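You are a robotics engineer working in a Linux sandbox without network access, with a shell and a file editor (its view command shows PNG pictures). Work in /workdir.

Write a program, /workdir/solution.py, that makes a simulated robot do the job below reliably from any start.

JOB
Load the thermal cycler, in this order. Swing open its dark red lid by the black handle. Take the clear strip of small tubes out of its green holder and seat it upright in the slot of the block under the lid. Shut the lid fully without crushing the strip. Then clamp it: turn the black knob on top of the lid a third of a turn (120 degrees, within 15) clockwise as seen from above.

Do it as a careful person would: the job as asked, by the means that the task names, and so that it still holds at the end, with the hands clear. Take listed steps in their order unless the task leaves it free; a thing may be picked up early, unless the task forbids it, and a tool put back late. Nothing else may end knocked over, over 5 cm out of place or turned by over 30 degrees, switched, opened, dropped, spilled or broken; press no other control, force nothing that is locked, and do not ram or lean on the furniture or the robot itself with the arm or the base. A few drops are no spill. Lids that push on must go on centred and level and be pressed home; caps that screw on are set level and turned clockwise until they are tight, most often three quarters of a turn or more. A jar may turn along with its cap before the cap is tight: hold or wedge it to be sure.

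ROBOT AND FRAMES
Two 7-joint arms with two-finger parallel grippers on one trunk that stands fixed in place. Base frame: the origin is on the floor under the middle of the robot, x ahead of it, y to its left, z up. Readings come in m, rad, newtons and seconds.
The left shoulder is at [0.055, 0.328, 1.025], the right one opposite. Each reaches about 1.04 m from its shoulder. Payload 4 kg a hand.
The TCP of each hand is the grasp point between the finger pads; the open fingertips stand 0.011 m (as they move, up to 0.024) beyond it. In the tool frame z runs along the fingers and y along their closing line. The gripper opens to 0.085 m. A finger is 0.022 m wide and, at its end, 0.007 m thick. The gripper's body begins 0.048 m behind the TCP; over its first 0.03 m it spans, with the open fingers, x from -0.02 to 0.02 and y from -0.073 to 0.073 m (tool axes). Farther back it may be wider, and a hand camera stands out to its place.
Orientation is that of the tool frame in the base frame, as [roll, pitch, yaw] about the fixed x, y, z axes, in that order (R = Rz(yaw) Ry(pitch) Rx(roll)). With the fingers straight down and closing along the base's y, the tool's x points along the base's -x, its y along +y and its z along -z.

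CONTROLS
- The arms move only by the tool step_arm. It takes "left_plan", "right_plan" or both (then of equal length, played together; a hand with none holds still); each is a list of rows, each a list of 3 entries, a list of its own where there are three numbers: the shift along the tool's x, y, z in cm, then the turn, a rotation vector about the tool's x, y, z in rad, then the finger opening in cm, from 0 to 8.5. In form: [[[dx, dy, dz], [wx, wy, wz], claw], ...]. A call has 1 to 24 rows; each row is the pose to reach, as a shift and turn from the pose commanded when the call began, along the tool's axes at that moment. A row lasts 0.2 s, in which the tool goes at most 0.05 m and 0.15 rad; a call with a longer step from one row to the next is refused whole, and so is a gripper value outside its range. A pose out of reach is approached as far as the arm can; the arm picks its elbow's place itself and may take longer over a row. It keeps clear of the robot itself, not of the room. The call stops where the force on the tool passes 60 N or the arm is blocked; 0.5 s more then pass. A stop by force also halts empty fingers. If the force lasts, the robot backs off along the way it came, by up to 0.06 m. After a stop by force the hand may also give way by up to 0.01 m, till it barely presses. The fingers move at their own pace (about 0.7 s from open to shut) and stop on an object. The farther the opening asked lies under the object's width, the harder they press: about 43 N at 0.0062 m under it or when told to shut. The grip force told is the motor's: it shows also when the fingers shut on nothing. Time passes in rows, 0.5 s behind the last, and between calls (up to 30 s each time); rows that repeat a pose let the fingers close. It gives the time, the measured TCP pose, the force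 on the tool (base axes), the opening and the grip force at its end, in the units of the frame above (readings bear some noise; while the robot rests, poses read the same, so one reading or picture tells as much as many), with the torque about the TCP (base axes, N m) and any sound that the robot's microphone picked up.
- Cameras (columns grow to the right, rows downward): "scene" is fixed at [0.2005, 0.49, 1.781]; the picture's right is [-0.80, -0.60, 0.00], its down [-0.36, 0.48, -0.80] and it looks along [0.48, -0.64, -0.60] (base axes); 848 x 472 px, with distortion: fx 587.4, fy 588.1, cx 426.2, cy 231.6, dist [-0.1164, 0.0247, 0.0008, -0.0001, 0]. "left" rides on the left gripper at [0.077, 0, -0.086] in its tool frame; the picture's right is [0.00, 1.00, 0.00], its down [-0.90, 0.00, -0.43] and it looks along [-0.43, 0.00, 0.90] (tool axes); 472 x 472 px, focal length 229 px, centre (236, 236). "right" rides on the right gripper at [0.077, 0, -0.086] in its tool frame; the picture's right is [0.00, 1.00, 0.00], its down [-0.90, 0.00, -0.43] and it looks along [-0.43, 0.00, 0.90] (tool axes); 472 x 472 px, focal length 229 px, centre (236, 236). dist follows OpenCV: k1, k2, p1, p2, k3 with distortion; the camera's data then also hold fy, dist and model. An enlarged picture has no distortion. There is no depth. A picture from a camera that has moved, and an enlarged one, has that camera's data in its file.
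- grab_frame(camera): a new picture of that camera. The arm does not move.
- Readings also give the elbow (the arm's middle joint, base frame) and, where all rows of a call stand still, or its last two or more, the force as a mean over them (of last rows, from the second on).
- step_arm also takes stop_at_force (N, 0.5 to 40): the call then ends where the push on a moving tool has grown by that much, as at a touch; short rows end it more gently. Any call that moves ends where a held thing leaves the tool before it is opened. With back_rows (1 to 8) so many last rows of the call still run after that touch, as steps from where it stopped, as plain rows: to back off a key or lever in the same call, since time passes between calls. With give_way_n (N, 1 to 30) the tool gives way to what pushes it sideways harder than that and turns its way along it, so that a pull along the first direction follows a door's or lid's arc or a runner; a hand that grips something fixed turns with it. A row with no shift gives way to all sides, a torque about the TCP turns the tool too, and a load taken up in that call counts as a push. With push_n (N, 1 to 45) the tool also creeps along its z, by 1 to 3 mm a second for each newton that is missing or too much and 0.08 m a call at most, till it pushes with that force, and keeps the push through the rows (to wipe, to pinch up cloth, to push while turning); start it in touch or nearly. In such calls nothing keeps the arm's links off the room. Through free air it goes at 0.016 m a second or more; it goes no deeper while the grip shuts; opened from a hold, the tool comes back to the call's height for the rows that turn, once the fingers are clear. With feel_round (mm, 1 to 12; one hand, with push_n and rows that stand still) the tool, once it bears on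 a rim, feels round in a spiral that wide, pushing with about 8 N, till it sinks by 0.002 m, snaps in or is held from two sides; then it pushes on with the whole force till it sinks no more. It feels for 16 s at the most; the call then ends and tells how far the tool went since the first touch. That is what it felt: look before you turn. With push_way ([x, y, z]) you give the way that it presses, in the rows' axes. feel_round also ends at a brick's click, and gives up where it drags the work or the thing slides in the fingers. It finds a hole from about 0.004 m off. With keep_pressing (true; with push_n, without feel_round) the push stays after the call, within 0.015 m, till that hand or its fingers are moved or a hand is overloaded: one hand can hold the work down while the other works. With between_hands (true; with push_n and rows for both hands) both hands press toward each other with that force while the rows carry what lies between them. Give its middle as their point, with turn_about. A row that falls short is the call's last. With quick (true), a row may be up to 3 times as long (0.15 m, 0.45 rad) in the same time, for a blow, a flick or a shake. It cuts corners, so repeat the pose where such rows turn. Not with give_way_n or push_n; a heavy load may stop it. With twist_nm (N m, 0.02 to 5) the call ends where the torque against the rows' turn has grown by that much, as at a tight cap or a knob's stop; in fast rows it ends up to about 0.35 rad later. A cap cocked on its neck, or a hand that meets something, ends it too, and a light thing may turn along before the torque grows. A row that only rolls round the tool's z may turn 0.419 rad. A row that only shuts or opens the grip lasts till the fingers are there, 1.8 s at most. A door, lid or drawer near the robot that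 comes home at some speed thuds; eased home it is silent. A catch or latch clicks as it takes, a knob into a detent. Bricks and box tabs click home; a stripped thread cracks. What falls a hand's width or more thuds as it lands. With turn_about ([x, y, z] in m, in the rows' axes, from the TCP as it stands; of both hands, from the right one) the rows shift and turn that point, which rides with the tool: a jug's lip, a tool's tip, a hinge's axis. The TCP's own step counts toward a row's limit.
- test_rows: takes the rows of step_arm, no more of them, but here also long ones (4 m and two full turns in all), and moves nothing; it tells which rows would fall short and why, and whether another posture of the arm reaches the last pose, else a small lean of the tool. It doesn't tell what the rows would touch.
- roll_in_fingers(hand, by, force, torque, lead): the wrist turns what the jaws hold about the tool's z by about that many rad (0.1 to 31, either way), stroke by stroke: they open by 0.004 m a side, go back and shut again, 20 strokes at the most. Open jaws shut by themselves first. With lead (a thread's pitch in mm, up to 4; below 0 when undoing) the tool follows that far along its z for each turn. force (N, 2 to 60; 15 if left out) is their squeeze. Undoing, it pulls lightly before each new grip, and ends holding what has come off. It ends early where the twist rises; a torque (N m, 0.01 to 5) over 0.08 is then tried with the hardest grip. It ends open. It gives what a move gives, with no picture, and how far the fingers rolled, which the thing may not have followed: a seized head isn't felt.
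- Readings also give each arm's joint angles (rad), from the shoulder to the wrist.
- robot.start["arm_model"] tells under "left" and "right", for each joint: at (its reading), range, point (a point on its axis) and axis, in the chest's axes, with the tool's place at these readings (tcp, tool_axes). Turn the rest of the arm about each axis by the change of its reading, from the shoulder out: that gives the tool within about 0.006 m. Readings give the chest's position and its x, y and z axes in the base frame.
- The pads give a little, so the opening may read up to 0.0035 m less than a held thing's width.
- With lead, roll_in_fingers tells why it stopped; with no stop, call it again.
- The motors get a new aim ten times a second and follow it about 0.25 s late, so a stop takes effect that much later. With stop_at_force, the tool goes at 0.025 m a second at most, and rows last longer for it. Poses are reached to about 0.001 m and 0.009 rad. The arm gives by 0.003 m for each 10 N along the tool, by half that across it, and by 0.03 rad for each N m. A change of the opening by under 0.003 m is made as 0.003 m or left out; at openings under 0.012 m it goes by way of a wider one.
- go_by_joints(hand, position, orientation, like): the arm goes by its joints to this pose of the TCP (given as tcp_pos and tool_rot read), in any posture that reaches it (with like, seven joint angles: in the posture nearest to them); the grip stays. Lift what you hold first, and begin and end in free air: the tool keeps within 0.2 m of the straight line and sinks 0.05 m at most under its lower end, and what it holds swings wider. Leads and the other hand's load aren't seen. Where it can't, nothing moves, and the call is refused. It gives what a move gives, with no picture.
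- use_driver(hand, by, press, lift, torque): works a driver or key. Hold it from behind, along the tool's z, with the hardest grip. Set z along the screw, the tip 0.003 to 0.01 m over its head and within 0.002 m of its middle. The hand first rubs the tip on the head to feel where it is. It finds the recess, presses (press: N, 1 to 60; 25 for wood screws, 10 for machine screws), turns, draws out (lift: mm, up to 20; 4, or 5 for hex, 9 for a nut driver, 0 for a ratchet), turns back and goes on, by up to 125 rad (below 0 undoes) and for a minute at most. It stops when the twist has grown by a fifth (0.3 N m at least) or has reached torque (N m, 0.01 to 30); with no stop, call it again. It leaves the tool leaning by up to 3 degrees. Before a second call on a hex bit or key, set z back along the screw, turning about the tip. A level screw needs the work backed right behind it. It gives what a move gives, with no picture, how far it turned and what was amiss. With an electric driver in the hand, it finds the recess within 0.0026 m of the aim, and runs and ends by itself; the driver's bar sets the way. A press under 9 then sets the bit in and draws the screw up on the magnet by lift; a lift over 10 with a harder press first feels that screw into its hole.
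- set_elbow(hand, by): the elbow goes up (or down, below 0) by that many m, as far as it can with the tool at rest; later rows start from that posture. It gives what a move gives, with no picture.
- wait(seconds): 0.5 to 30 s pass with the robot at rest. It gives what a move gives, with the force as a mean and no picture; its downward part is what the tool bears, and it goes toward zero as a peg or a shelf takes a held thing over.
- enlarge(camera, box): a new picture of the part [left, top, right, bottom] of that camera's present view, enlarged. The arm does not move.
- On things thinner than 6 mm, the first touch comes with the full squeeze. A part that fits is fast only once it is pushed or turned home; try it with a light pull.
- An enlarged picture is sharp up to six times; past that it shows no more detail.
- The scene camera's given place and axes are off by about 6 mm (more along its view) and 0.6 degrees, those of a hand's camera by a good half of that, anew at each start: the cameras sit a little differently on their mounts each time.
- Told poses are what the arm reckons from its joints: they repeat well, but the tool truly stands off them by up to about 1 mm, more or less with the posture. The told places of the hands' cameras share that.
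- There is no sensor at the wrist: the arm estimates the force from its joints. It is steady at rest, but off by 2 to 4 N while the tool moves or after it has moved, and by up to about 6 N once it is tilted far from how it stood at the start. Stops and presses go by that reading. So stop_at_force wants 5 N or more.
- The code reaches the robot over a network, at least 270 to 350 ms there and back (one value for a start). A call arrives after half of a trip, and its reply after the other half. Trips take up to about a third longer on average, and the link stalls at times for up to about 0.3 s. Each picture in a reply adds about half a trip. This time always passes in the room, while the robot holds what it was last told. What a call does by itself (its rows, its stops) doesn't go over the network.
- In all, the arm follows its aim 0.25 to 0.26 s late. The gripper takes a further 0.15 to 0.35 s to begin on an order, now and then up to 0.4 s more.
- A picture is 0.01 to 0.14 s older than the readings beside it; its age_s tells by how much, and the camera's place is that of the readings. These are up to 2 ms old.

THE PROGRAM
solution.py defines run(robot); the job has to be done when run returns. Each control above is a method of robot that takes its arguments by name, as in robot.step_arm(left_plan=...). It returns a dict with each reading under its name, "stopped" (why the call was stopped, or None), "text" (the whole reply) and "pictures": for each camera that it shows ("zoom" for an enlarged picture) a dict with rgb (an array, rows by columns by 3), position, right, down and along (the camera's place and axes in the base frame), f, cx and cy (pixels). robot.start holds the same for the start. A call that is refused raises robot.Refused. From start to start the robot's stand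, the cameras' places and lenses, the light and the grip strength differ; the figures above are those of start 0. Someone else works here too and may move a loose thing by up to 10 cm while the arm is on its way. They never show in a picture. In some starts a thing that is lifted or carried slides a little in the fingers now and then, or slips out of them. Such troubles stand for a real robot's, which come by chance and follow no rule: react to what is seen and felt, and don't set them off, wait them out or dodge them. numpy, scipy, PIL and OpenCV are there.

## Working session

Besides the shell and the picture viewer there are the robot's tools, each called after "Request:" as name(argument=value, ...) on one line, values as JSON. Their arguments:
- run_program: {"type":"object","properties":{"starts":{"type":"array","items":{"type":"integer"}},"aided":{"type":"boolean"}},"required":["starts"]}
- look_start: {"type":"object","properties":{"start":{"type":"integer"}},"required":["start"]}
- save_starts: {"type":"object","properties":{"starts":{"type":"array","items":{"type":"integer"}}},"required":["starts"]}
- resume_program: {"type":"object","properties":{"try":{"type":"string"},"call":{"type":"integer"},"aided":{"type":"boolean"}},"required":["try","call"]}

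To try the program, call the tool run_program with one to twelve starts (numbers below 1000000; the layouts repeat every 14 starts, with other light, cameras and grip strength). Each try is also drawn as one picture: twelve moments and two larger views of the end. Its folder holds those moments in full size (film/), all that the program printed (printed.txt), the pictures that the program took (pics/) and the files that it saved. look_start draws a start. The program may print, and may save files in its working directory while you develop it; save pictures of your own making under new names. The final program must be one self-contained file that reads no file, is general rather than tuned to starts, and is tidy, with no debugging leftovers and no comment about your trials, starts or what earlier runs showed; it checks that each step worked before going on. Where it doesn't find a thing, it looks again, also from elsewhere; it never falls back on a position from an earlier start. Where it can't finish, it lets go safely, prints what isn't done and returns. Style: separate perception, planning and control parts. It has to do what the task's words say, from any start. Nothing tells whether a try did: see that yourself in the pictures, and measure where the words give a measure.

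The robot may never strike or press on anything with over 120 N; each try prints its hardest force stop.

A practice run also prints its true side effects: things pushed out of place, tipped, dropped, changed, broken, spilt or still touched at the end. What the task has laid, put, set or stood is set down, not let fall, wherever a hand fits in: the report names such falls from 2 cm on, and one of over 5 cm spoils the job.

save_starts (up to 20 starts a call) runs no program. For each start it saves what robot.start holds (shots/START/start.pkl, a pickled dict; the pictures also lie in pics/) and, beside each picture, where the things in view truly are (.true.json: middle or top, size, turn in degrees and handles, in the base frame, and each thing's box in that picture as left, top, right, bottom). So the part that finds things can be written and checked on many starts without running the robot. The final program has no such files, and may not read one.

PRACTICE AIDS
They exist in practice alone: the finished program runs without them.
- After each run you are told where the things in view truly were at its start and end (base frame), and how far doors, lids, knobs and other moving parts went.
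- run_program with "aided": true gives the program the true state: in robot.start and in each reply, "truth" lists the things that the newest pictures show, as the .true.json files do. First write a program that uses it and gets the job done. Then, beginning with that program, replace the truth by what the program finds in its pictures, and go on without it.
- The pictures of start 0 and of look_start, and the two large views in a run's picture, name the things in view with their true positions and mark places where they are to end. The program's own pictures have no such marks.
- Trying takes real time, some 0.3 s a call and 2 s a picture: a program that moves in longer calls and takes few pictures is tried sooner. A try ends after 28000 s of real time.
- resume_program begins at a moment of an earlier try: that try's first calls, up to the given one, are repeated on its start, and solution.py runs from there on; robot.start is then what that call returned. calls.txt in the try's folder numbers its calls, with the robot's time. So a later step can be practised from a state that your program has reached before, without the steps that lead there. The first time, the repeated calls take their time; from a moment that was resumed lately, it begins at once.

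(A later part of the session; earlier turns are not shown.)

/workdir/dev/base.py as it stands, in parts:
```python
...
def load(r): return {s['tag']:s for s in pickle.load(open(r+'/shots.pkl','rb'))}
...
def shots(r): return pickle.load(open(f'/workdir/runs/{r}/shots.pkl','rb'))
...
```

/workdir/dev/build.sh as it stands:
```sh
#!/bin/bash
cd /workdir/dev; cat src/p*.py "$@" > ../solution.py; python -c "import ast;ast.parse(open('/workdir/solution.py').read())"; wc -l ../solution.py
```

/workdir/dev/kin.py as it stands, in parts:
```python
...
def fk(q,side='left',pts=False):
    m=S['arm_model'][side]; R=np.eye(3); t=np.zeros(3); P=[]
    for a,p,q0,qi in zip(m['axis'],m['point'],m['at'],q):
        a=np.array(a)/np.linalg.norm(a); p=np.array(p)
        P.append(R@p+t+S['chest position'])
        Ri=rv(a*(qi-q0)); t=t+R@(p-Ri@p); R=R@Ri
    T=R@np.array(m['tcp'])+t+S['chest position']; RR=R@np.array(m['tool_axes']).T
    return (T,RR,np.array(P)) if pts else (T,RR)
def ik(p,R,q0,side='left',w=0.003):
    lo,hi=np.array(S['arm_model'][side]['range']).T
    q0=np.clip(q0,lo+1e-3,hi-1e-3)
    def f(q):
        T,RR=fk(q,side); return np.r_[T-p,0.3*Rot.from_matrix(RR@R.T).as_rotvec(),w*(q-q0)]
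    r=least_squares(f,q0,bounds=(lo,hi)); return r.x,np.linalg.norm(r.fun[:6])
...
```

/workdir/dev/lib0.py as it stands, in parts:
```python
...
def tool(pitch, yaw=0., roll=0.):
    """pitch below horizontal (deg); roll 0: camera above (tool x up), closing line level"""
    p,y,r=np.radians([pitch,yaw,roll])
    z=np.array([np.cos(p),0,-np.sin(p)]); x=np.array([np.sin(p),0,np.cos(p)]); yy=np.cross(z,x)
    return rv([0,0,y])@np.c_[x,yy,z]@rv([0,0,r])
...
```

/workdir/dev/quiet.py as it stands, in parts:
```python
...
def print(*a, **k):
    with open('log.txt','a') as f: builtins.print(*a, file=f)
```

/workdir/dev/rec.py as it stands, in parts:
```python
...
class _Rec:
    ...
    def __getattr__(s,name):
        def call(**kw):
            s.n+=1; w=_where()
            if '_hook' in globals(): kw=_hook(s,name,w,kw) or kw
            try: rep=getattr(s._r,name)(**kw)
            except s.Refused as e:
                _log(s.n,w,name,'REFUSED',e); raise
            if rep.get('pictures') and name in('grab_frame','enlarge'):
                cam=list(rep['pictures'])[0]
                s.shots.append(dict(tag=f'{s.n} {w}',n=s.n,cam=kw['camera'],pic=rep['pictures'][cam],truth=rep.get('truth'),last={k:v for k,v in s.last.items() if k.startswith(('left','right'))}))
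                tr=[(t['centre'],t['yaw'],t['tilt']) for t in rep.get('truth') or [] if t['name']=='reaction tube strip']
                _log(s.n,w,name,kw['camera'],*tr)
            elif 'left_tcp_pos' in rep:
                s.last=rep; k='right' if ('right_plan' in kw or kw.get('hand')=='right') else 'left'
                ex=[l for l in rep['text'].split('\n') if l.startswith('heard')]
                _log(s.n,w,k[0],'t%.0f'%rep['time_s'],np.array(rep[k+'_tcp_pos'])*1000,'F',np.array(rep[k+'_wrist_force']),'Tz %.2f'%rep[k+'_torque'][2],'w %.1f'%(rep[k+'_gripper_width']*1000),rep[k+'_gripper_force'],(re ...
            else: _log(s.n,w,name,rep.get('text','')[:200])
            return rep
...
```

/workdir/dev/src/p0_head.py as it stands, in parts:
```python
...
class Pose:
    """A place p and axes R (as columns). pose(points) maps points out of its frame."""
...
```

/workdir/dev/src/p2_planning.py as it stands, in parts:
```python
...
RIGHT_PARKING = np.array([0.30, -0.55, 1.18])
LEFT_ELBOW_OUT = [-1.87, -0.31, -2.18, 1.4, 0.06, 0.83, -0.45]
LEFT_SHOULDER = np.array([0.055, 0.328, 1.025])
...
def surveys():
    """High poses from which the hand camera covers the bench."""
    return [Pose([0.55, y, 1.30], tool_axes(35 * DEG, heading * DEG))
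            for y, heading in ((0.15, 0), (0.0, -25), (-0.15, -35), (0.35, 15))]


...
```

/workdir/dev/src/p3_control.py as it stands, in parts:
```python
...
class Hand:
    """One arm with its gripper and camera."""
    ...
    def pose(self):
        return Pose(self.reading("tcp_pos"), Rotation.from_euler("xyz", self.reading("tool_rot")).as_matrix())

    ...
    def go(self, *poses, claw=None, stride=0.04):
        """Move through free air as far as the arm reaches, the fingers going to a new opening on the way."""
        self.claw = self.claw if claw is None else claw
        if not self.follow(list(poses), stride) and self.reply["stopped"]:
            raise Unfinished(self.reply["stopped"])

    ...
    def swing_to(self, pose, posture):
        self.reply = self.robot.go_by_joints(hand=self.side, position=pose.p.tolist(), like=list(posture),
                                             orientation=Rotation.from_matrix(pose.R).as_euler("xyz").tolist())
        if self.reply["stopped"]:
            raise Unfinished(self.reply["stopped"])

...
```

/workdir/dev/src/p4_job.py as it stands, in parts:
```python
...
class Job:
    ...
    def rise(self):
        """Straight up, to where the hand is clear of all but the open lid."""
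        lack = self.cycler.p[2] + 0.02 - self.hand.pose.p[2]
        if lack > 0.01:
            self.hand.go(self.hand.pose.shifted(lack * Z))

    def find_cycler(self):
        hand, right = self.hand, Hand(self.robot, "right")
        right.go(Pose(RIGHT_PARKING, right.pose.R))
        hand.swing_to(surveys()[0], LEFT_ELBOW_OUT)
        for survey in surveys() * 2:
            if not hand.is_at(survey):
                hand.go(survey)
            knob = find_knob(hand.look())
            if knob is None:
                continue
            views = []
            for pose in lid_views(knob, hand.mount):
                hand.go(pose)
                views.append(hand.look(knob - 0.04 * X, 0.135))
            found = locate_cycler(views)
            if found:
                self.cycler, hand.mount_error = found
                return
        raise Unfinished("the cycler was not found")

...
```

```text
truly, at the start (base frame, m): cycler lid middle [0.899, 0.14, 1.078], turned to -0.0 degrees (shut 0.0, open 95.0); reaction tube strip middle [0.61, -0.1, 0.929], turned -90.0 degrees; cycler clamp knob middle [0.9, 0.14, 1.108], turned to 0.0 degrees (shut 0.0, open 120.0); cuvette middle [0.64, 0.346, 0.939], turned -90.0 degrees; cuvette middle [0.64, 0.382, 0.939], turned -90.0 degrees; cuvette middle [0.64, 0.418, 0.939], turned -90.0 degrees; cuvette rack middle [0.64, 0.4, 0.921], turned -90.0 degrees; cuvette middle [0.64, 0.454, 0.939], turned -90.0 degrees; cycler cycles dial middle [0.693, 0.22, 0.981], turned to 0.0 degrees (shut 0.0, open 120.0); strip holder middle [0.61, -0.1, 0.917], turned -90.0 degrees; cycler start button middle [0.702, 0.145, 0.98], slid to -0.0 (shut 0.0, open 0.004); gel tank volts dial middle [0.77, -0.425, 0.985], turned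 to 0.0 degrees (shut 0.0, open 120.0); cycler stop button middle [0.702, 0.095, 0.98], slid to -0.0 (shut 0.0, open 0.004); gel tank lid middle [0.795, -0.3, 0.976], turned to -0.0 degrees (shut 0.0, open 105.0)
truly, at the end (base frame, m): cycler lid middle [0.899, 0.14, 1.078], turned to -0.0 degrees (shut 0.0, open 95.0); reaction tube strip middle [0.89, 0.14, 1.058], turned -90.0 degrees; cycler block top [0.89, 0.14, 1.043], turned -90.0 degrees; cycler clamp knob middle [0.9, 0.14, 1.108], turned to 120.0 degrees (shut 0.0, open 120.0); cycler start button middle [0.702, 0.145, 0.98], slid to -0.0 (shut 0.0, open 0.004); cycler stop button middle [0.702, 0.095, 0.98], slid to -0.0 (shut 0.0, open 0.004); cycler cycles dial middle [0.693, 0.22, 0.981], turned to 0.0 degrees (shut 0.0, open 120.0); cycler power switch middle [0.703, 0.042, 0.983], turned to 7.0 degrees (shut -7.0, open 7.0); thermal cycler middle [0.86, 0.14, 0.982], turned -90.0 degrees; strip holder middle [0.61, -0.1, 0.917], turned -90.0 degrees; tip box lid middle [0.95, 0.35, 0.962], turned -82.0 degrees; glass beaker middle [0.9, -0.11, 0.965], turned -90.0 degrees; pipette tip box middle [0.95, 0.35, 0.936], turned -82.0 degrees; gel tray middle [0.64, -0.66, 0.925], turned -90.0 degrees
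truly, parts that move: cycler lid turns from 0 (shut) to 95 (open) degrees: -0 at the start, -0 to 77.2 on the way, -0 at the end; cycler clamp knob turns from 0 (shut) to 120 (open) degrees: 0 at the start, 0 to 120 on the way, 120 at the end; cycler cycles dial turns from 0 (shut) to 120 (open) degrees: 0 at the start, 0 to 0 on the way, 0 at the end; cycler start button slides from 0 (shut) to 4 (open) mm: -0 at the start, -0 to -0 on the way, -0 at the end; gel tank volts dial turns from 0 (shut) to 120 (open) degrees: 0 at the start, 0 to 0 on the way, 0 at the end; cycler stop button slides from 0 (shut) to 4 (open) mm: -0 at the start, -0 to -0 on the way, -0 at the end; gel tank lid turns from 0 (shut) to 105 (open) degrees: -0 at the start, -0 to -0 on the way, -0 at the end; cycler power switch turns from -7 (shut) to 7 (open) degrees: 7 at the start, 7 to 7 on the way, 7 at the end
The strip is seated, and the lid is shut and clamped.

start 37: the program ran to its end; ended at 164 s after 97 calls; force stops 0; side effects: none; picture: runs/017_start37/film.png
truly, at the start (base frame, m): cycler lid middle [0.849, 0.09, 1.078], turned to -0.0 degrees (shut 0.0, open 95.0); reaction tube strip middle [0.56, -0.15, 0.929], turned -90.0 degrees; cycler clamp knob middle [0.85, 0.09, 1.108], turned to 0.0 degrees (shut 0.0, open 120.0); cuvette middle [0.59, 0.332, 0.939], turned -90.0 degrees; cuvette middle [0.59, 0.368, 0.939], turned -90.0 degrees; cuvette middle [0.59, 0.296, 0.939], turned -90.0 degrees; cuvette middle [0.59, 0.404, 0.939], turned -90.0 degrees; cuvette rack middle [0.59, 0.35, 0.921], turned -90.0 degrees; strip holder middle [0.56, -0.15, 0.917], turned -90.0 degrees; cycler cycles dial middle [0.643, 0.17, 0.981], turned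 to 0.0 degrees (shut 0.0, open 120.0); photometer power switch middle [0.646, 0.53, 0.97], turned to 7.0 degrees (shut -7.0, open 7.0); cycler start button middle [0.652, 0.095, 0.98], slid to -0.0 (shut 0.0, open 0.004); gel tank volts dial middle [0.72, -0.475, 0.985], turned to 0.0 degrees (shut 0.0, open 120.0); gel tank lid middle [0.745, -0.35, 0.976], turned to -0.0 degrees (shut 0.0, open 105.0); photometer read button middle [0.635, 0.62, 0.961], slid to -0.0 (shut 0.0, open 0.004); cycler stop button middle [0.652, 0.045, 0.98], slid to -0.0 (shut 0.0, open 0.004)
truly, at the end (base frame, m): cycler lid middle [0.849, 0.09, 1.078], turned to -0.0 degrees (shut 0.0, open 95.0); reaction tube strip middle [0.84, 0.09, 1.058], turned -90.0 degrees; cycler block top [0.84, 0.09, 1.043], turned -90.0 degrees; cycler clamp knob middle [0.85, 0.09, 1.108], turned to 0.0 degrees (shut 0.0, open 120.0); thermal cycler middle [0.81, 0.09, 0.982], turned -90.0 degrees; cycler start button middle [0.652, 0.095, 0.98], slid to -0.0 (shut 0.0, open 0.004); cycler stop button middle [0.652, 0.045, 0.98], slid to -0.0 (shut 0.0, open 0.004); cycler power switch middle [0.653, -0.008, 0.983], turned to 7.0 degrees (shut -7.0, open 7.0); cycler cycles dial middle [0.643, 0.17, 0.981], turned to 0.0 degrees (shut 0.0, open 120.0); tip box lid middle [0.9, 0.3, 0.962], turned -82.0 degrees; glass beaker middle [0.85, -0.16, 0.965], turned -90.0 degrees; cuvette middle [0.59, 0.296, 0.939], turned -90.0 degrees; cuvette middle [0.59, 0.332, 0.939], turned -90.0 degrees; gel tray middle [0.59, -0.71, 0.925], turned -90.0 degrees; cuvette rack middle [0.59, 0.35, 0.921], turned -90.0 degrees; thermal cycler plug middle [1.198, 0.09, 1.087], turned -90.0 degrees
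truly, parts that move: cycler lid turns from 0 (shut) to 95 (open) degrees: -0 at the start, -0 to 78.8 on the way, -0 at the end; cycler clamp knob turns from 0 (shut) to 120 (open) degrees: 0 at the start, 0 to 0 on the way, 0 at the end; cycler cycles dial turns from 0 (shut) to 120 (open) degrees: 0 at the start, 0 to 0 on the way, 0 at the end; photometer power switch turns from -7 (shut) to 7 (open) degrees: 7 at the start, 7 to 7 on the way, 7 at the end; cycler start button slides from 0 (shut) to 4 (open) mm: -0 at the start, -0 to -0 on the way, -0 at the end; gel tank volts dial turns from 0 (shut) to 120 (open) degrees: 0 at the start, 0 to 0 on the way, 0 at the end; gel tank lid turns from 0 (shut) to 105 (open) degrees: -0 at the start, -0 to -0 on the way, -0 at the end; photometer read button slides from 0 (shut) to 4 (open) mm: -0 at the start, -0 to -0 on the way, -0 at the end
Stopped: the knob is 120 degrees short of its third of a turn. Not done: turn the knob, clear the hand.
```

```bash
cd /workdir/dev; for r in 31 37; do echo == $r; grep -n '' ../runs/017_start$r/log.txt | awk '/clamp_lid/{on=1} on' | sed 's/^[0-9]*://' | head -16 | cut -c1-170; done; echo == 34; awk '/clamp_lid/{on=1} on' ../runs/017_start34/log.txt | cut -c1-170; grep -h 'locate_cycler' ../runs/017_*/log.txt
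```

```text
== 31
58 clamp_lid l t114 [ 610.4   89.  1182.6] F [ 0.7  0.6 -0.5] Tz -0.21 w 28.4 0.0 
59 clamp_lid/see_knob l t117 [ 820.9   89.8 1171.2] F [-0.3 -0.4 -0.7] Tz -0.03 w 65.2 0.1 
60 clamp_lid/see_knob enlarge left ([0.84, 0.09, 1.058], -90.0, 0)
     = measure_knob [ 850.2   90.  1098.3] r[0.  0.  0.1]
61 clamp_lid l t119 [ 830.3   89.4 1162.9] F [0.  0.5 0.4] Tz 0.00 w 65.2 0.0 
62 clamp_lid l t120 [ 830.1   89.5 1162.4] F [ 1.   0.5 -0.2] Tz 0.04 w 65.2 0.1 
63 clamp_lid l t122 [ 830.8   89.8 1162.2] F [-0.2  0.4  0.1] Tz -0.19 w 38.5 0.1 
64 clamp_lid l t124 [ 830.8   89.8 1162.2] F [-0.1  0.4  0.1] Tz -0.18 w 65.2 0.1 
65 clamp_lid l t125 [ 830.2   90.  1167.5] F [ 0.2 -0.2 -0.6] Tz 0.07 w 65.2 0.0 
66 clamp_lid/see_knob l t126 [ 820.3   90.6 1171.8] F [ 0.2  0.8 -0.7] Tz -0.09 w 65.2 0.1 
67 clamp_lid/see_knob enlarge left ([0.84, 0.09, 1.058], -90.0, 0)
     = measure_knob [ 850.1   90.1 1098.2] r[0.  0.  0.5]
68 clamp_lid l t128 [ 830.3   89.5 1162.7] F [0.1 0.4 0.2] Tz -0.22 w 65.2 0.1 
69 clamp_lid l t129 [ 830.2   90.1 1162. ] F [-0.3  1.  -0.4] Tz -0.26 w 65.2 0.1 
70 clamp_lid l t130 [ 830.2   90.  1162. ] F [-0.3  1.  -0.4] Tz -0.26 w 38.5 0.0 
71 clamp_lid l t132 [ 830.2   90.  1162. ] F [-0.3  1.1 -0.3] Tz -0.26 w 65.2 0.0 
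== 37
58 clamp_lid l t110 [ 611.8   89.  1184.1] F [-2.1  3.  -1.2] Tz -0.18 w 28.5 0.1 
59 clamp_lid/see_knob l t115 [ 823.2   90.4 1174.4] F [-1.1  2.6  0.4] Tz -0.07 w 65.4 0.0 
60 clamp_lid/see_knob enlarge left ([0.84, 0.09, 1.058], -90.0, 0)
     = measure_knob [ 851.6   90.6 1100.5] r[ 0.   0.  -0.4]
61 clamp_lid l t117 [ 832.3   90.2 1166.6] F [-0.4  2.5  0. ] Tz -0.08 w 65.4 0.1 
62 clamp_lid l t118 [ 832.6   89.5 1165.9] F [-0.6  2.9 -1.2] Tz -0.09 w 65.4 0.1 
63 clamp_lid l t119 [ 832.8   89.5 1165.6] F [-0.8  2.9 -1. ] Tz -0.07 w 38.4 0.0 
64 clamp_lid l t121 [ 832.8   89.5 1165.6] F [-0.7  2.8 -0.9] Tz -0.07 w 65.4 0.0 
65 clamp_lid l t122 [ 832.5   89.3 1170.6] F [-0.7  3.1 -0.1] Tz -0.12 w 65.4 0.1 
66 clamp_lid/see_knob l t124 [ 822.8   92.4 1173.5] F [-0.3  3.  -0.9] Tz -0.12 w 65.4 0.0 
67 clamp_lid/see_knob enlarge left ([0.84, 0.09, 1.058], -90.0, 0)
     = measure_knob [ 851.7   90.2 1100.4] r[0. 0. 0.]
68 clamp_lid l t126 [ 832.5   91.5 1164.9] F [-1.5  3.1 -0.6] Tz -0.07 w 65.4 0.0 
69 clamp_lid l t127 [ 832.5   89.9 1163.8] F [-0.8  3.1 -0.7] Tz -0.10 w 65.4 0.0 
70 clamp_lid l t129 [ 832.5   89.9 1163.9] F [-0.8  2.9 -0.6] Tz -0.07 w 38.4 0.0 
71 clamp_lid l t130 [ 832.5   89.9 1163.9] F [-0.9  3.  -0.6] Tz -0.07 w 65.4 0.1 
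== 34
58 clamp_lid l t115 [ 608.8   90.6 1183.8] F [-0.5  3.9 -0.3] Tz -0.73 w 28.4 0.0 
59 clamp_lid/see_knob l t118 [ 819.6   88.5 1172.7] F [-2.7  3.   0.7] Tz -0.58 w 65.3 0.1 
60 clamp_lid/see_knob enlarge left ([0.841, 0.089, 1.058], -90.0, 0)
     = measure_knob [ 849.3   89.5 1099.5] r[ 0.  0. -0.]
61 clamp_lid l t120 [ 843.5   88.6 1153.8] F [-0.8  4.  -0.2] Tz -0.53 w 65.3 0.0 
62 clamp_lid l t122 [ 842.7   86.7 1123.2] F [-1.4  2.2 -1. ] Tz -0.34 w 65.3 0.1 
63 clamp_lid l t124 [ 842.3   87.8 1124. ] F [-4.8  2.7 -0.1] Tz 0.22 w 46.9 46.1 
64 clamp_lid l t128 [ 844.6   95.1 1124.7] F [-5.7  4.2  1.7] Tz 0.00 w 46.9 44.9 
65 clamp_lid l t130 [ 844.6   95.2 1124.7] F [-0.8  1.9  0.9] Tz -0.50 w 64.7 0.1 
66 clamp_lid l t131 [ 846.3   92.9 1157.7] F [-0.7  2.3  0.2] Tz -0.59 w 64.7 0.0 
67 clamp_lid/see_knob l t133 [ 818.8   88.3 1173.1] F [-2.   3.8 -1.4] Tz -0.57 w 64.7 0.1 
68 clamp_lid/see_knob enlarge left ([0.841, 0.089, 1.058], -90.0, 0)
     = measure_knob [ 849.3   89.4 1099. ] r[  0.    0.  -58.2]
69 clamp_lid l t135 [ 843.6   88.6 1154.3] F [-2.3  3.5  1.4] Tz -0.56 w 64.7 0.1 
70 clamp_lid l t137 [ 843.6   87.2 1122.2] F [-1.4  4.8  0.7] Tz -0.52 w 64.7 0.0 
71 clamp_lid l t139 [ 843.2   88.1 1123. ] F [-1.4  4.8  0.1] Tz 0.06 w 46.9 38.6 
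72 clamp_lid l t142 [ 844.8   94.8 1123.6] F [-1.4  6.   0.6] Tz -0.04 w 46.9 38.6 
73 clamp_lid l t144 [ 844.7   94.5 1123.9] F [-2.1  1.5  1. ] Tz -0.38 w 65.3 0.0 
74 clamp_lid l t146 [ 845.6   92.3 1159.1] F [-2.   1.5 -1.3] Tz -0.38 w 65.3 0.1 
75 clamp_lid/see_knob l t148 [ 818.9   89.4 1172.1] F [-0.2  4.3 -0.5] Tz -0.67 w 65.3 0.0 
76 clamp_lid/see_knob enlarge left ([0.841, 0.089, 1.058], -90.0, 0)
     = measure_knob [ 849.2   89.2 1099.2] r[  -0.    -0.  -117.6]
77 withdraw l t150 [ 668.6   89.5 1201.7] F [-0.8  1.9 -0.5] Tz -0.41 w 65.3 0.1 
     = locate_cycler ([ 899.3  139.7 1097.6] r[ 0.  0. -0.], [ 2.1 -0.   0.8 -6.4  5.9 -0.4])
     = locate_cycler ([ 900.7  140.2 1096.9] r[0.  0.  0.1], [-2.2 -0.5  4.5 -5.7  4.7  5. ])
     = locate_cycler ([ 849.4   89.6 1097.7] r[0.  0.  0.1], [-2.9  1.5  5.9 -2.6 -2.1 -0.5])
     = locate_cycler ([ 900.1   90.6 1098.3] r[0. 0. 0.], [ 0.5 -0.9  6.2  1.4  7.9 -1. ])
     = locate_cycler ([ 900.   140.6 1098. ] r[ 0.  0. -0.], [-1.7 -2.2 -0.4  1.7  3.8 -0.3])
     = locate_cycler ([ 850.4   90.8 1096.3] r[0.  0.  0.4], [-0.6  3.1  2.7 -0.7  1.7 -7.7])
     = locate_cycler ([ 900.2   91.1 1097.2] r[0.  0.  0.1], [-0.5 -1.9  1.4  1.8 10.4 -0.3])
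     = locate_cycler ([ 899.5  139.8 1097.2] r[0.  0.  0.1], [-1.6  4.  -7.6 -3.   4.5 -3.9])
     = locate_cycler ([ 849.2   89.2 1098. ] r[ 0.  0. -0.], [-2.9 -2.1 -3.8 -3.   0.8 -0. ])
     = locate_cycler ([ 899.9   90.9 1098.3] r[0.  0.  0.1], [-2.4 -0.2  0.9  0.8  0.8 -2.2])
     = locate_cycler ([ 899.7  139.2 1097.4] r[ 0.  0. -0.], [-1.8 -1.   4.1  0.6  4.2  1.5])
     = locate_cycler ([ 852.3   90.8 1098.5] r[0.  0.  0.1], [-3.9 -3.9 -1.7 -5.5 -1.6 -5.1])
```

```bash
cd /workdir/dev; cat > t_j.py <<'E'
import pickle,sys,numpy as np
np.set_printoptions(precision=2,suppress=True,linewidth=200)
for r in sys.argv[1:]:
    print('==',r)
    for s in pickle.load(open(f'/workdir/runs/{r}/shots.pkl','rb')):
        l=s['last']; print(s['tag'][:40].ljust(40),np.array(l['left_joint angles']),np.array(l['left_elbow']))
E
python t_j.py 017_start31 017_start34 | awk 'NR<=60'; python -c "
import pickle
s=pickle.load(open('/workdir/shots/0/start.pkl','rb'))
for j in s['arm_model']['left']['joints'] if 'joints' in s['arm_model']['left'] else s['arm_model']['left'].items(): print(j)
"; sed -n '60,63p' ../runs/017_start31/calls.txt | cut -c1-400; cat kin.py | head -60
```

```text
== 017_start31
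3 find_cycler                            [-1.33  0.03 -1.96  1.48  0.67  0.93 -0.82] [0.05 0.34 1.45]
5 find_cycler                            [-2.09 -0.68 -2.18  0.99  0.03  0.89 -0.73] [0.18 0.09 1.35]
7 find_cycler                            [-3.07 -0.39 -3.08  1.27 -0.76  0.76  0.96] [0.22 0.3  1.41]
9 find_cycler                            [-2.33 -0.52 -2.09  1.1  -0.68  0.99 -0.99] [0.2  0.16 1.39]
11 find_cycler                           [-2.18 -0.5  -2.45  1.15  0.06  0.79  1.08] [0.16 0.15 1.39]
13 open_lid/see_lid                      [-1.52 -0.82 -1.68  2.06  0.18 -0.27  0.56] [0.03 0.02 1.31]
21 open_lid/swing_lid/see_lid            [-2.11 -0.79 -1.93  1.29  0.33 -0.1   0.51] [0.2  0.06 1.32]
23 load_strip/find_block                 [-2.14 -0.63 -2.17  1.36 -0.38  0.37 -0.15] [0.18 0.11 1.36]
25 load_strip/find_holder/views          [-1.68 -0.52 -1.84  1.7  -0.29  0.29 -0.25] [0.07 0.11 1.39]
27 load_strip/find_holder/see_holder_nea [-1.46 -0.68 -2.17  1.45  0.48  0.68 -1.31] [0.02 0.07 1.35]
28 load_strip/find_holder/see_holder_nea [-1.46 -0.68 -2.17  1.45  0.48  0.68 -1.31] [0.02 0.07 1.35]
30 load_strip/strip_in_holder            [-1.58 -0.9  -2.25  1.48  0.55  0.47 -1.54] [ 0.05 -0.    1.28]
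33 load_strip/pick_up                    [-1.65 -0.91 -2.34  1.46  0.48  0.47 -1.48] [ 0.07 -0.01  1.28]
36 load_strip/seat/see_held              [-1.67 -0.85 -2.37  1.44  0.52  0.53 -1.45] [0.08 0.01 1.3 ]
38 load_strip/seat/see_held              [-2.54 -0.7  -2.73  1.18  0.28  0.35 -0.63] [0.28 0.16 1.34]
40 load_strip/seat/see_held              [-2.56 -0.71 -2.76  1.16  0.27  0.38 -0.61] [0.28 0.16 1.34]
46 load_strip/strip_on_block             [-2.5  -0.72 -2.65  1.16  0.18  0.34 -0.57] [0.27 0.15 1.34]
48 shut_lid/see_lid                      [-2.09 -0.86 -1.79  1.29  0.9  -0.15 -0.16] [0.21 0.04 1.29]
57 shut_lid/swing_lid/see_lid            [-1.5  -0.96 -1.52  2.05  0.71 -0.34 -0.05] [ 0.02 -0.02  1.26]
60 clamp_lid/see_knob                    [-2.18 -1.04 -1.46  1.09  1.75 -0.88 -2.86] [0.26 0.02 1.23]
67 clamp_lid/see_knob                    [-2.21 -1.19 -1.16  1.1   1.46 -1.08 -2.85] [0.29 0.01 1.18]
74 clamp_lid/see_knob                    [-2.2  -1.16 -1.23  1.1   1.53 -1.03 -2.85] [0.28 0.01 1.19]
81 clamp_lid/see_knob                    [-2.2  -1.16 -1.23  1.09  1.54 -1.03 -2.85] [0.28 0.01 1.19]
88 clamp_lid/see_knob                    [-2.2  -1.16 -1.23  1.09  1.54 -1.02 -2.85] [0.28 0.01 1.19]
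95 clamp_lid/see_knob                    [-2.2  -1.16 -1.23  1.09  1.54 -1.03 -2.85] [0.28 0.01 1.19]
== 017_start34
3 find_cycler                            [-1.25  0.03 -1.88  1.47  0.67  0.93 -0.82] [0.05 0.34 1.45]
5 find_cycler                            [-2.07 -0.69 -2.16  1.01  0.02  0.88 -0.72] [0.18 0.08 1.34]
7 find_cycler                            [-3.06 -0.38 -3.08  1.32 -0.78  0.72  0.98] [0.21 0.3  1.42]
9 find_cycler                            [-2.3  -0.53 -2.06  1.14 -0.7   0.96 -0.98] [0.19 0.16 1.39]
11 find_cycler                           [-2.16 -0.5  -2.44  1.18  0.05  0.77  1.08] [0.16 0.15 1.39]
13 open_lid/see_lid                      [-1.51 -0.81 -1.68  2.06  0.16 -0.27  0.59] [0.03 0.02 1.31]
21 open_lid/swing_lid/see_lid            [-2.12 -0.78 -1.95  1.29  0.34 -0.1   0.53] [0.2  0.07 1.32]
23 load_strip/find_block                 [-2.14 -0.63 -2.18  1.36 -0.39  0.37 -0.14] [0.18 0.11 1.36]
25 load_strip/find_holder/views          [-1.67 -0.52 -1.84  1.69 -0.3   0.29 -0.25] [0.07 0.12 1.39]
27 load_strip/find_holder/see_holder_nea [-1.49 -1.5  -0.81  1.48 -1.42  1.29 -0.11] [ 0.02 -0.09  1.05]
28 load_strip/find_holder/see_holder_nea [-1.49 -1.5  -0.81  1.48 -1.42  1.29 -0.11] [ 0.02 -0.09  1.05]
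30 load_strip/strip_in_holder            [-1.52 -1.69 -0.94  1.48 -1.56  1.16 -0.22] [ 0.03 -0.09  0.97]
33 load_strip/pick_up                    [-1.51 -1.77 -0.97  1.53 -1.62  1.12 -0.23] [ 0.03 -0.08  0.94]
36 load_strip/seat/see_held              [-1.51 -1.71 -0.95  1.5  -1.58  1.14 -0.21] [ 0.03 -0.09  0.96]
38 load_strip/seat/see_held              [-2.21 -1.35 -1.1   1.22 -1.89  1.07  0.36] [ 0.3  -0.01  1.11]
40 load_strip/seat/see_held              [-2.21 -1.38 -1.12  1.25 -1.92  1.05  0.4 ] [ 0.3  -0.01  1.1 ]
46 load_strip/strip_on_block             [-2.24 -1.33 -1.11  1.15 -1.83  1.07  0.31] [0.31 0.   1.12]
48 shut_lid/see_lid                      [-2.26 -1.45 -0.74  1.29 -2.23  0.92  1.92] [0.32 0.   1.07]
57 shut_lid/swing_lid/see_lid            [-1.81 -1.69 -0.75  2.07 -2.07  1.28  2.16] [ 0.15 -0.08  0.97]
60 clamp_lid/see_knob                    [-2.24 -1.25 -1.04  1.1  -1.78  1.17  0.28] [0.3  0.01 1.15]
68 clamp_lid/see_knob                    [-2.24 -1.26 -1.03  1.1  -1.8   1.18  0.28] [0.3  0.01 1.15]
76 clamp_lid/see_knob                    [-2.25 -1.27 -1.    1.11 -1.82  1.19  0.27] [0.31 0.01 1.14]
('at', [-1.91026, -0.37629, -1.33937, 1.56888, -0.3653, 1.65579, -2.58658])
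('range', [[-3.05433, 3.05433], [-2.19911, 2.19911], [-3.05433, 3.05433], [0.03491, 2.53073], [-3.05433, 3.05433], [-2.04204, 2.04204], [-3.05433, 3.05433]])
('point', [[0.06, 0.33, -0.1284], [0.0549, 0.3282, 0.0], [0.0747, 0.2532, 0.1957], [0.1037, 0.1753, 0.389], [0.2836, 0.2797, 0.4047], [0.3734, 0.3351, 0.4138], [0.3735, 0.3354, 0.2464]])
('axis', [[0.0, 0.0, -1.0], [-0.9429, -0.333, 0.0], [0.1224, -0.3465, 0.93], [-0.5177, 0.7772, 0.3577], [0.847, 0.5246, 0.0861], [-0.5266, 0.8501, 0.0019], [0.0, 0.0022, -1.0]])
('slides', [False, False, False, False, False, False, False])
('tcp', [0.3735, 0.3357, 0.1043])
('tool_axes', [[-1.0, 0.0004, 0.0], [0.0004, 1.0, 0.0022], [0.0, 0.0022, -1.0]])
60 117.7 s enlarge
61 119.4 s step_arm
62 120.5 s step_arm
63 122.2 s step_arm
import numpy as np, pickle
from lib0 import *
from scipy.optimize import least_squares
S=pickle.load(open('/workdir/shots/0/start.pkl','rb'))
def fk(q,side='left',pts=False):
    m=S['arm_model'][side]; R=np.eye(3); t=np.zeros(3); P=[]
    for a,p,q0,qi in zip(m['axis'],m['point'],m['at'],q):
        a=np.array(a)/np.linalg.norm(a); p=np.array(p)
        P.append(R@p+t+S['chest position'])
        Ri=rv(a*(qi-q0)); t=t+R@(p-Ri@p); R=R@Ri
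    T=R@np.array(m['tcp'])+t+S['chest position']; RR=R@np.array(m['tool_axes']).T
    return (T,RR,np.array(P)) if pts else (T,RR)
def ik(p,R,q0,side='left',w=0.003):
    lo,hi=np.array(S['arm_model'][side]['range']).T
    q0=np.clip(q0,lo+1e-3,hi-1e-3)
    def f(q):
        T,RR=fk(q,side); return np.r_[T-p,0.3*Rot.from_matrix(RR@R.T).as_rotvec(),w*(q-q0)]
    r=least_squares(f,q0,bounds=(lo,hi)); return r.x,np.linalg.norm(r.fun[:6])
if __name__=='__main__':
    q=np.array(S['arm_model']['left']['at'])
    T,R,P=fk(q,pts=True); print(T,R,P)
    print(np.linalg.norm(P[3]-P[1]),np.linalg.norm(P[5]-P[3]),np.linalg.norm(T-P[5]))
    print(tool(90,0,180).round(2))
    for name,p,R in [('look',[0.6,0.09,1.2],tool(45,0,180)),('look up',[0.6,0.09,1.2],tool(45,0,0)),('hand+',[0.762,0.09,1.075],tool(10,0,90)),('hand-',[0.762,0.09,1.075],tool(10,0,-90)),('slot',[0.9,0.09,1.06],tool(40,0,180)),('slot up',[0.9,0.09,1.06],tool(40,0,0)),('strip',[0.56,-0.15,0.935],tool(40,0,180)),('strip up',[0.56,-0.15,0.935],tool(40,0,0))]:
        qq,e=ik(np.array(p),R,q); print(name,qq.round(2),round(e,4),fk(qq,pts=True)[2][3].round(2))
```

```bash
cd /workdir/dev; cat > t_j2.py <<'E'
import pickle,sys,glob,numpy as np
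np.set_printoptions(precision=1,suppress=True,linewidth=200)
tags=['open_lid/see_lid','load_strip/find_block','load_strip/pick_up','load_strip/strip_on_block','shut_lid/swing_lid/see_lid','clamp_lid/see_knob']
for r in sorted(sum([glob.glob(f'/workdir/runs/{p}*') for p in sys.argv[1:]],[])):
    S=pickle.load(open(r+'/shots.pkl','rb')); out=[]
    for t in tags:
        q=[s['last'] for s in S if s['tag'].split(' ')[1]==t]
        out.append(' '.join('%4.1f'%v for v in np.array(q[0]['left_joint angles'])[[1,4,5,6]]) if q else '-')
    print(r[-11:].ljust(12),' | '.join(out))
E
python t_j2.py 016 017
```

```text
016_start11  -0.6 -0.2 -0.4  1.1 | -0.7 -0.7  0.4  0.2 | -1.6 -1.6  0.9 -0.0 | -1.2 -1.7  0.9  0.4 | -1.5 -2.2  1.1  2.4 | -1.1 -1.6  1.0  0.3
016_start14  -0.8  0.3 -0.3  0.5 | -0.6 -0.3  0.4 -0.2 |  0.8  1.5  1.0 -2.2 |  0.7  1.2  0.6 -1.2 |  0.4  2.1  0.9 -0.9 |  0.6  1.0  0.7 -1.1
016_start25  -0.6 -0.1 -0.4  1.1 | -0.7 -0.7  0.4  0.2 | -1.6 -1.6  0.8 -0.0 | -1.2 -1.7  0.9  0.4 | -1.5 -2.2  1.1  2.5 | -1.1 -1.6  1.0  0.3
/016_start6  -0.8  0.1 -0.3  0.6 | -0.6 -0.5  0.4 -0.1 | -1.8 -1.6  1.1 -0.3 | -1.3 -1.9  1.1  0.3 | -1.7 -2.1  1.3  2.1 | -1.3 -1.8  1.2  0.3
017_start26  -0.6 -0.2 -0.4  1.1 | -0.7 -0.8  0.4  0.2 | -1.6 -1.5  0.8 -0.0 | -1.2 -1.7  0.9  0.4 | -1.5 -2.2  1.1  2.5 | -1.1 -1.6  1.0  0.3
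017_start27  -0.6 -0.1 -0.4  1.1 | -0.7 -0.6  0.4  0.1 | -1.6 -1.6  0.9 -0.0 | -1.2 -1.7  1.0  0.4 | -1.5 -2.2  1.1  2.4 | -1.1 -1.7  1.0  0.3
017_start28  -0.8  0.1 -0.3  0.7 | -0.6 -0.5  0.4 -0.1 | -1.7 -1.5  1.0 -0.2 | -1.3 -1.7  1.0  0.3 | -1.6 -2.0  1.1  2.2 | -1.2 -1.7  1.1  0.3
017_start29  -0.7 -0.1 -0.3  0.9 | -0.8 -0.7  0.5  0.0 | -1.6 -1.4  0.8 -0.3 | -1.2 -1.5  0.9  0.2 | -1.4 -2.1  0.8  2.5 | -1.1 -1.5  1.0  0.2
017_start30  -0.6 -0.1 -0.4  1.1 | -0.7 -0.7  0.4  0.2 | -1.6 -1.5  0.8 -0.0 | -1.2 -1.7  0.9  0.4 | -1.4 -2.2  1.0  2.5 | -1.1 -1.6  1.0  0.3
017_start31  -0.8  0.2 -0.3  0.6 | -0.6 -0.4  0.4 -0.1 | -0.9  0.5  0.5 -1.5 | -0.7  0.2  0.3 -0.6 | -1.0  0.7 -0.3 -0.0 | -1.0  1.7 -0.9 -2.9
017_start32  -0.7 -0.1 -0.3  0.9 | -0.8 -0.7  0.5  0.1 | -1.5 -1.4  0.8 -0.3 | -1.2 -1.5  0.8  0.2 | -1.3 -2.1  0.8  2.5 | -1.1 -1.5  0.9  0.2
017_start33  -0.6 -0.2 -0.4  1.1 | -0.7 -0.8  0.4  0.2 | -1.6 -1.6  0.9 -0.0 | -1.2 -1.7  0.9  0.4 | -1.5 -2.2  1.1  2.5 | -1.1 -1.6  1.0  0.3
017_start34  -0.8  0.2 -0.3  0.6 | -0.6 -0.4  0.4 -0.1 | -1.8 -1.6  1.1 -0.2 | -1.3 -1.8  1.1  0.3 | -1.7 -2.1  1.3  2.2 | -1.2 -1.8  1.2  0.3
017_start35  -0.7 -0.1 -0.3  0.9 | -0.8 -0.7  0.5  0.0 | -1.5 -1.3  0.8 -0.3 | -1.2 -1.5  0.8  0.2 | -1.2 -2.2  0.6  2.7 | -1.1 -1.4  0.9  0.2
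017_start36  -1.2 -2.3  0.7  2.8 | -1.0 -1.4  0.8  0.5 | -1.5 -1.5  0.7 -0.0 | -1.2 -1.6  0.9  0.4 | -1.3 -2.2  0.9  2.6 | -1.1 -1.5  0.9  0.3
017_start37  -0.8  0.2 -0.3  0.6 | -0.6 -0.4  0.4 -0.2 | -1.0  0.5  0.4 -1.6 | -0.7  0.3  0.4 -0.7 | -1.0  0.8 -0.4 -0.2 | -1.0  1.7 -0.9 -2.9
```

```bash
cd /workdir/dev; python t_j.py 016_start14 | tail -16; cat > t_ik.py <<'E'
from kin import *
np.set_printoptions(precision=2,suppress=True,linewidth=200)
R=tool(35,0,180)
for q0 in ([-1.33,0.03,-1.96,1.48,0.67,0.93,-0.82],[-1.0,0.5,-2.0,1.5,1.2,1.0,-1.2],[-1.0,0.8,-2.0,1.5,1.4,1.0,-1.2]):
    q,e=ik(np.array([0.55,0.15,1.30]),R,np.array(q0)); print(q,e,fk(q,pts=True)[2][3])
E
python t_ik.py; python - <<'E'
import pickle,numpy as np
np.set_printoptions(precision=2,suppress=True)
import glob
for r in sorted(glob.glob('/workdir/runs/017*')):
    s=pickle.load(open(r+'/shots.pkl','rb'))[0]; print(np.array(s['last']['left_joint angles']))
E
```

```text
25 load_strip/find_holder/views          [-1.68 -0.5  -1.87  1.7  -0.2   0.29 -0.32] [0.07 0.12 1.39]
26 load_strip/find_holder/views/scene    [-1.68 -0.5  -1.87  1.7  -0.2   0.29 -0.32] [0.07 0.12 1.39]
28 load_strip/find_holder/views          [-1.09 -0.28 -1.28  1.48 -0.01  0.8  -0.31] [-0.    0.23  1.43]
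30 load_strip/find_holder/see_holder_nea [ 1.04  0.66 -0.29  1.24  1.3   1.22 -1.72] [0.2  0.11 1.36]
31 load_strip/find_holder/see_holder_nea [ 1.04  0.66 -0.29  1.24  1.3   1.22 -1.72] [0.2  0.11 1.36]
33 load_strip/strip_in_holder            [ 0.99  0.75 -0.24  1.48  1.48  1.05 -2.05] [0.22 0.09 1.33]
36 load_strip/pick_up                    [ 1.01  0.82 -0.21  1.52  1.53  1.03 -2.17] [0.23 0.07 1.31]
39 load_strip/seat/see_held              [ 1.    0.77 -0.22  1.5   1.49  1.04 -2.1 ] [0.22 0.09 1.33]
41 load_strip/seat/see_held              [ 0.29  0.68 -0.29  1.23  1.3   0.57 -1.35] [0.31 0.26 1.35]
43 load_strip/seat/see_held              [ 0.3   0.69 -0.27  1.25  1.35  0.54 -1.41] [0.32 0.25 1.35]
49 load_strip/strip_on_block             [ 0.27  0.7  -0.33  1.16  1.22  0.59 -1.22] [0.32 0.26 1.35]
51 shut_lid/see_lid                      [ 0.45  0.54 -0.06  1.31  2.06  0.58 -0.53] [0.26 0.24 1.39]
60 shut_lid/swing_lid/see_lid            [ 0.59  0.35 -0.21  2.08  2.06  0.92 -0.89] [0.18 0.25 1.42]
63 clamp_lid/see_knob                    [ 0.31  0.62 -0.29  1.11  1.03  0.66 -1.05] [0.29 0.26 1.37]
71 clamp_lid/see_knob                    [ 0.38  0.6  -0.14  1.12  0.91  0.6  -1.01] [0.28 0.25 1.37]
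79 clamp_lid/see_knob                    [ 0.44  0.6  -0.03  1.12  0.81  0.57 -0.96] [0.28 0.23 1.37]
[-1.29 -0.5  -1.13  1.48 -0.54  0.9  -3.05] 0.00010191289195216927 [-0.01  0.13  1.39]
[-1.29 -0.5  -1.13  1.48 -0.54  0.9  -3.05] 0.00015584424914302303 [-0.01  0.13  1.39]
[-1.29 -0.5  -1.13  1.48 -0.54  0.9  -3.05] 0.0001797568663421234 [-0.01  0.13  1.39]
[-1.27  0.04 -1.91  1.48  0.69  0.93 -0.83]
[-1.26  0.03 -1.89  1.47  0.67  0.93 -0.82]
[-1.28  0.03 -1.91  1.48  0.67  0.93 -0.82]
[-1.25  0.03 -1.89  1.48  0.68  0.93 -0.83]
[-1.26  0.03 -1.9   1.48  0.69  0.93 -0.84]
[-1.33  0.03 -1.96  1.48  0.67  0.93 -0.82]
[-1.25  0.03 -1.89  1.48  0.69  0.93 -0.83]
[-1.31  0.03 -1.94  1.47  0.66  0.93 -0.81]
[-1.25  0.03 -1.88  1.47  0.67  0.93 -0.82]
[-1.26  0.03 -1.9   1.48  0.69  0.93 -0.84]
[-1.37  0.03 -2.    1.48  0.67  0.92 -0.81]
[-1.21  0.04 -1.85  1.48  0.69  0.94 -0.84]
```

```bash
cd /workdir/dev; python - <<'E'
import re
p='src/p2_planning.py'; s=open(p).read()
s=s.replace("LEFT_ELBOW_OUT = [-1.87, -0.31, -2.18, 1.4, 0.06, 0.83, -0.45]","EASY_POSTURE = [0.4, 0.15, -0.25, 1.48, 0.8, 0.93, -0.9]  # Elbow up, each joint far from its limits.")
open(p,'w').write(s)
p='src/p4_job.py'; s=open(p).read()
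s=s.replace('''    def find_cycler(self):
        hand, right = self.hand, Hand(self.robot, "right")
        right.go(Pose(RIGHT_PARKING, right.pose.R))
        hand.swing_to(surveys()[0], LEFT_ELBOW_OUT)
''','''    def stand_off(self):
        """Draw back high over the bench and undo whatever turns the arm's joints have wound up."""
        self.rise()
        self.hand.go(surveys()[0])
        self.hand.swing_to(surveys()[0], EASY_POSTURE)

    def find_cycler(self):
        hand, right = self.hand, Hand(self.robot, "right")
        right.go(Pose(RIGHT_PARKING, right.pose.R))
        hand.swing_to(surveys()[0], EASY_POSTURE)
''')
open(p,'w').write(s)
p='rec.py'; s=open(p).read()
s=s.replace("(rep['stopped'] or '')[:32],*ex)","(rep['stopped'] or '')[:32],*ex,'Q',np.array(rep[k+'_joint angles']))")
open(p,'w').write(s)
E
sed -i 's/s\/Tz \[-0-9.\]\* \/\/;/s\/Tz [-0-9.]* \/\/; s\/ Q .*\/\/;/' lg2; cat lg2 | tail -1; ./build.sh rec.py
```

```text
awk '/load_strip/{on=1} on' /workdir/runs/$1/log.txt | grep -v 'locate_holder\|locate_block\|locate_fallen\|find_tube_row \[' | awk '/strip_near enlarge/{t=$0; next} /settled/{print t} /travel l/ && !/force|block/{next} {print}' | sed 's/load_strip\///; s/enlarge left//; s/Tz [-0-9.]* //; s/ Q .*//; s/  */ /g' | cut -c1-150
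1233 ../solution.py
```

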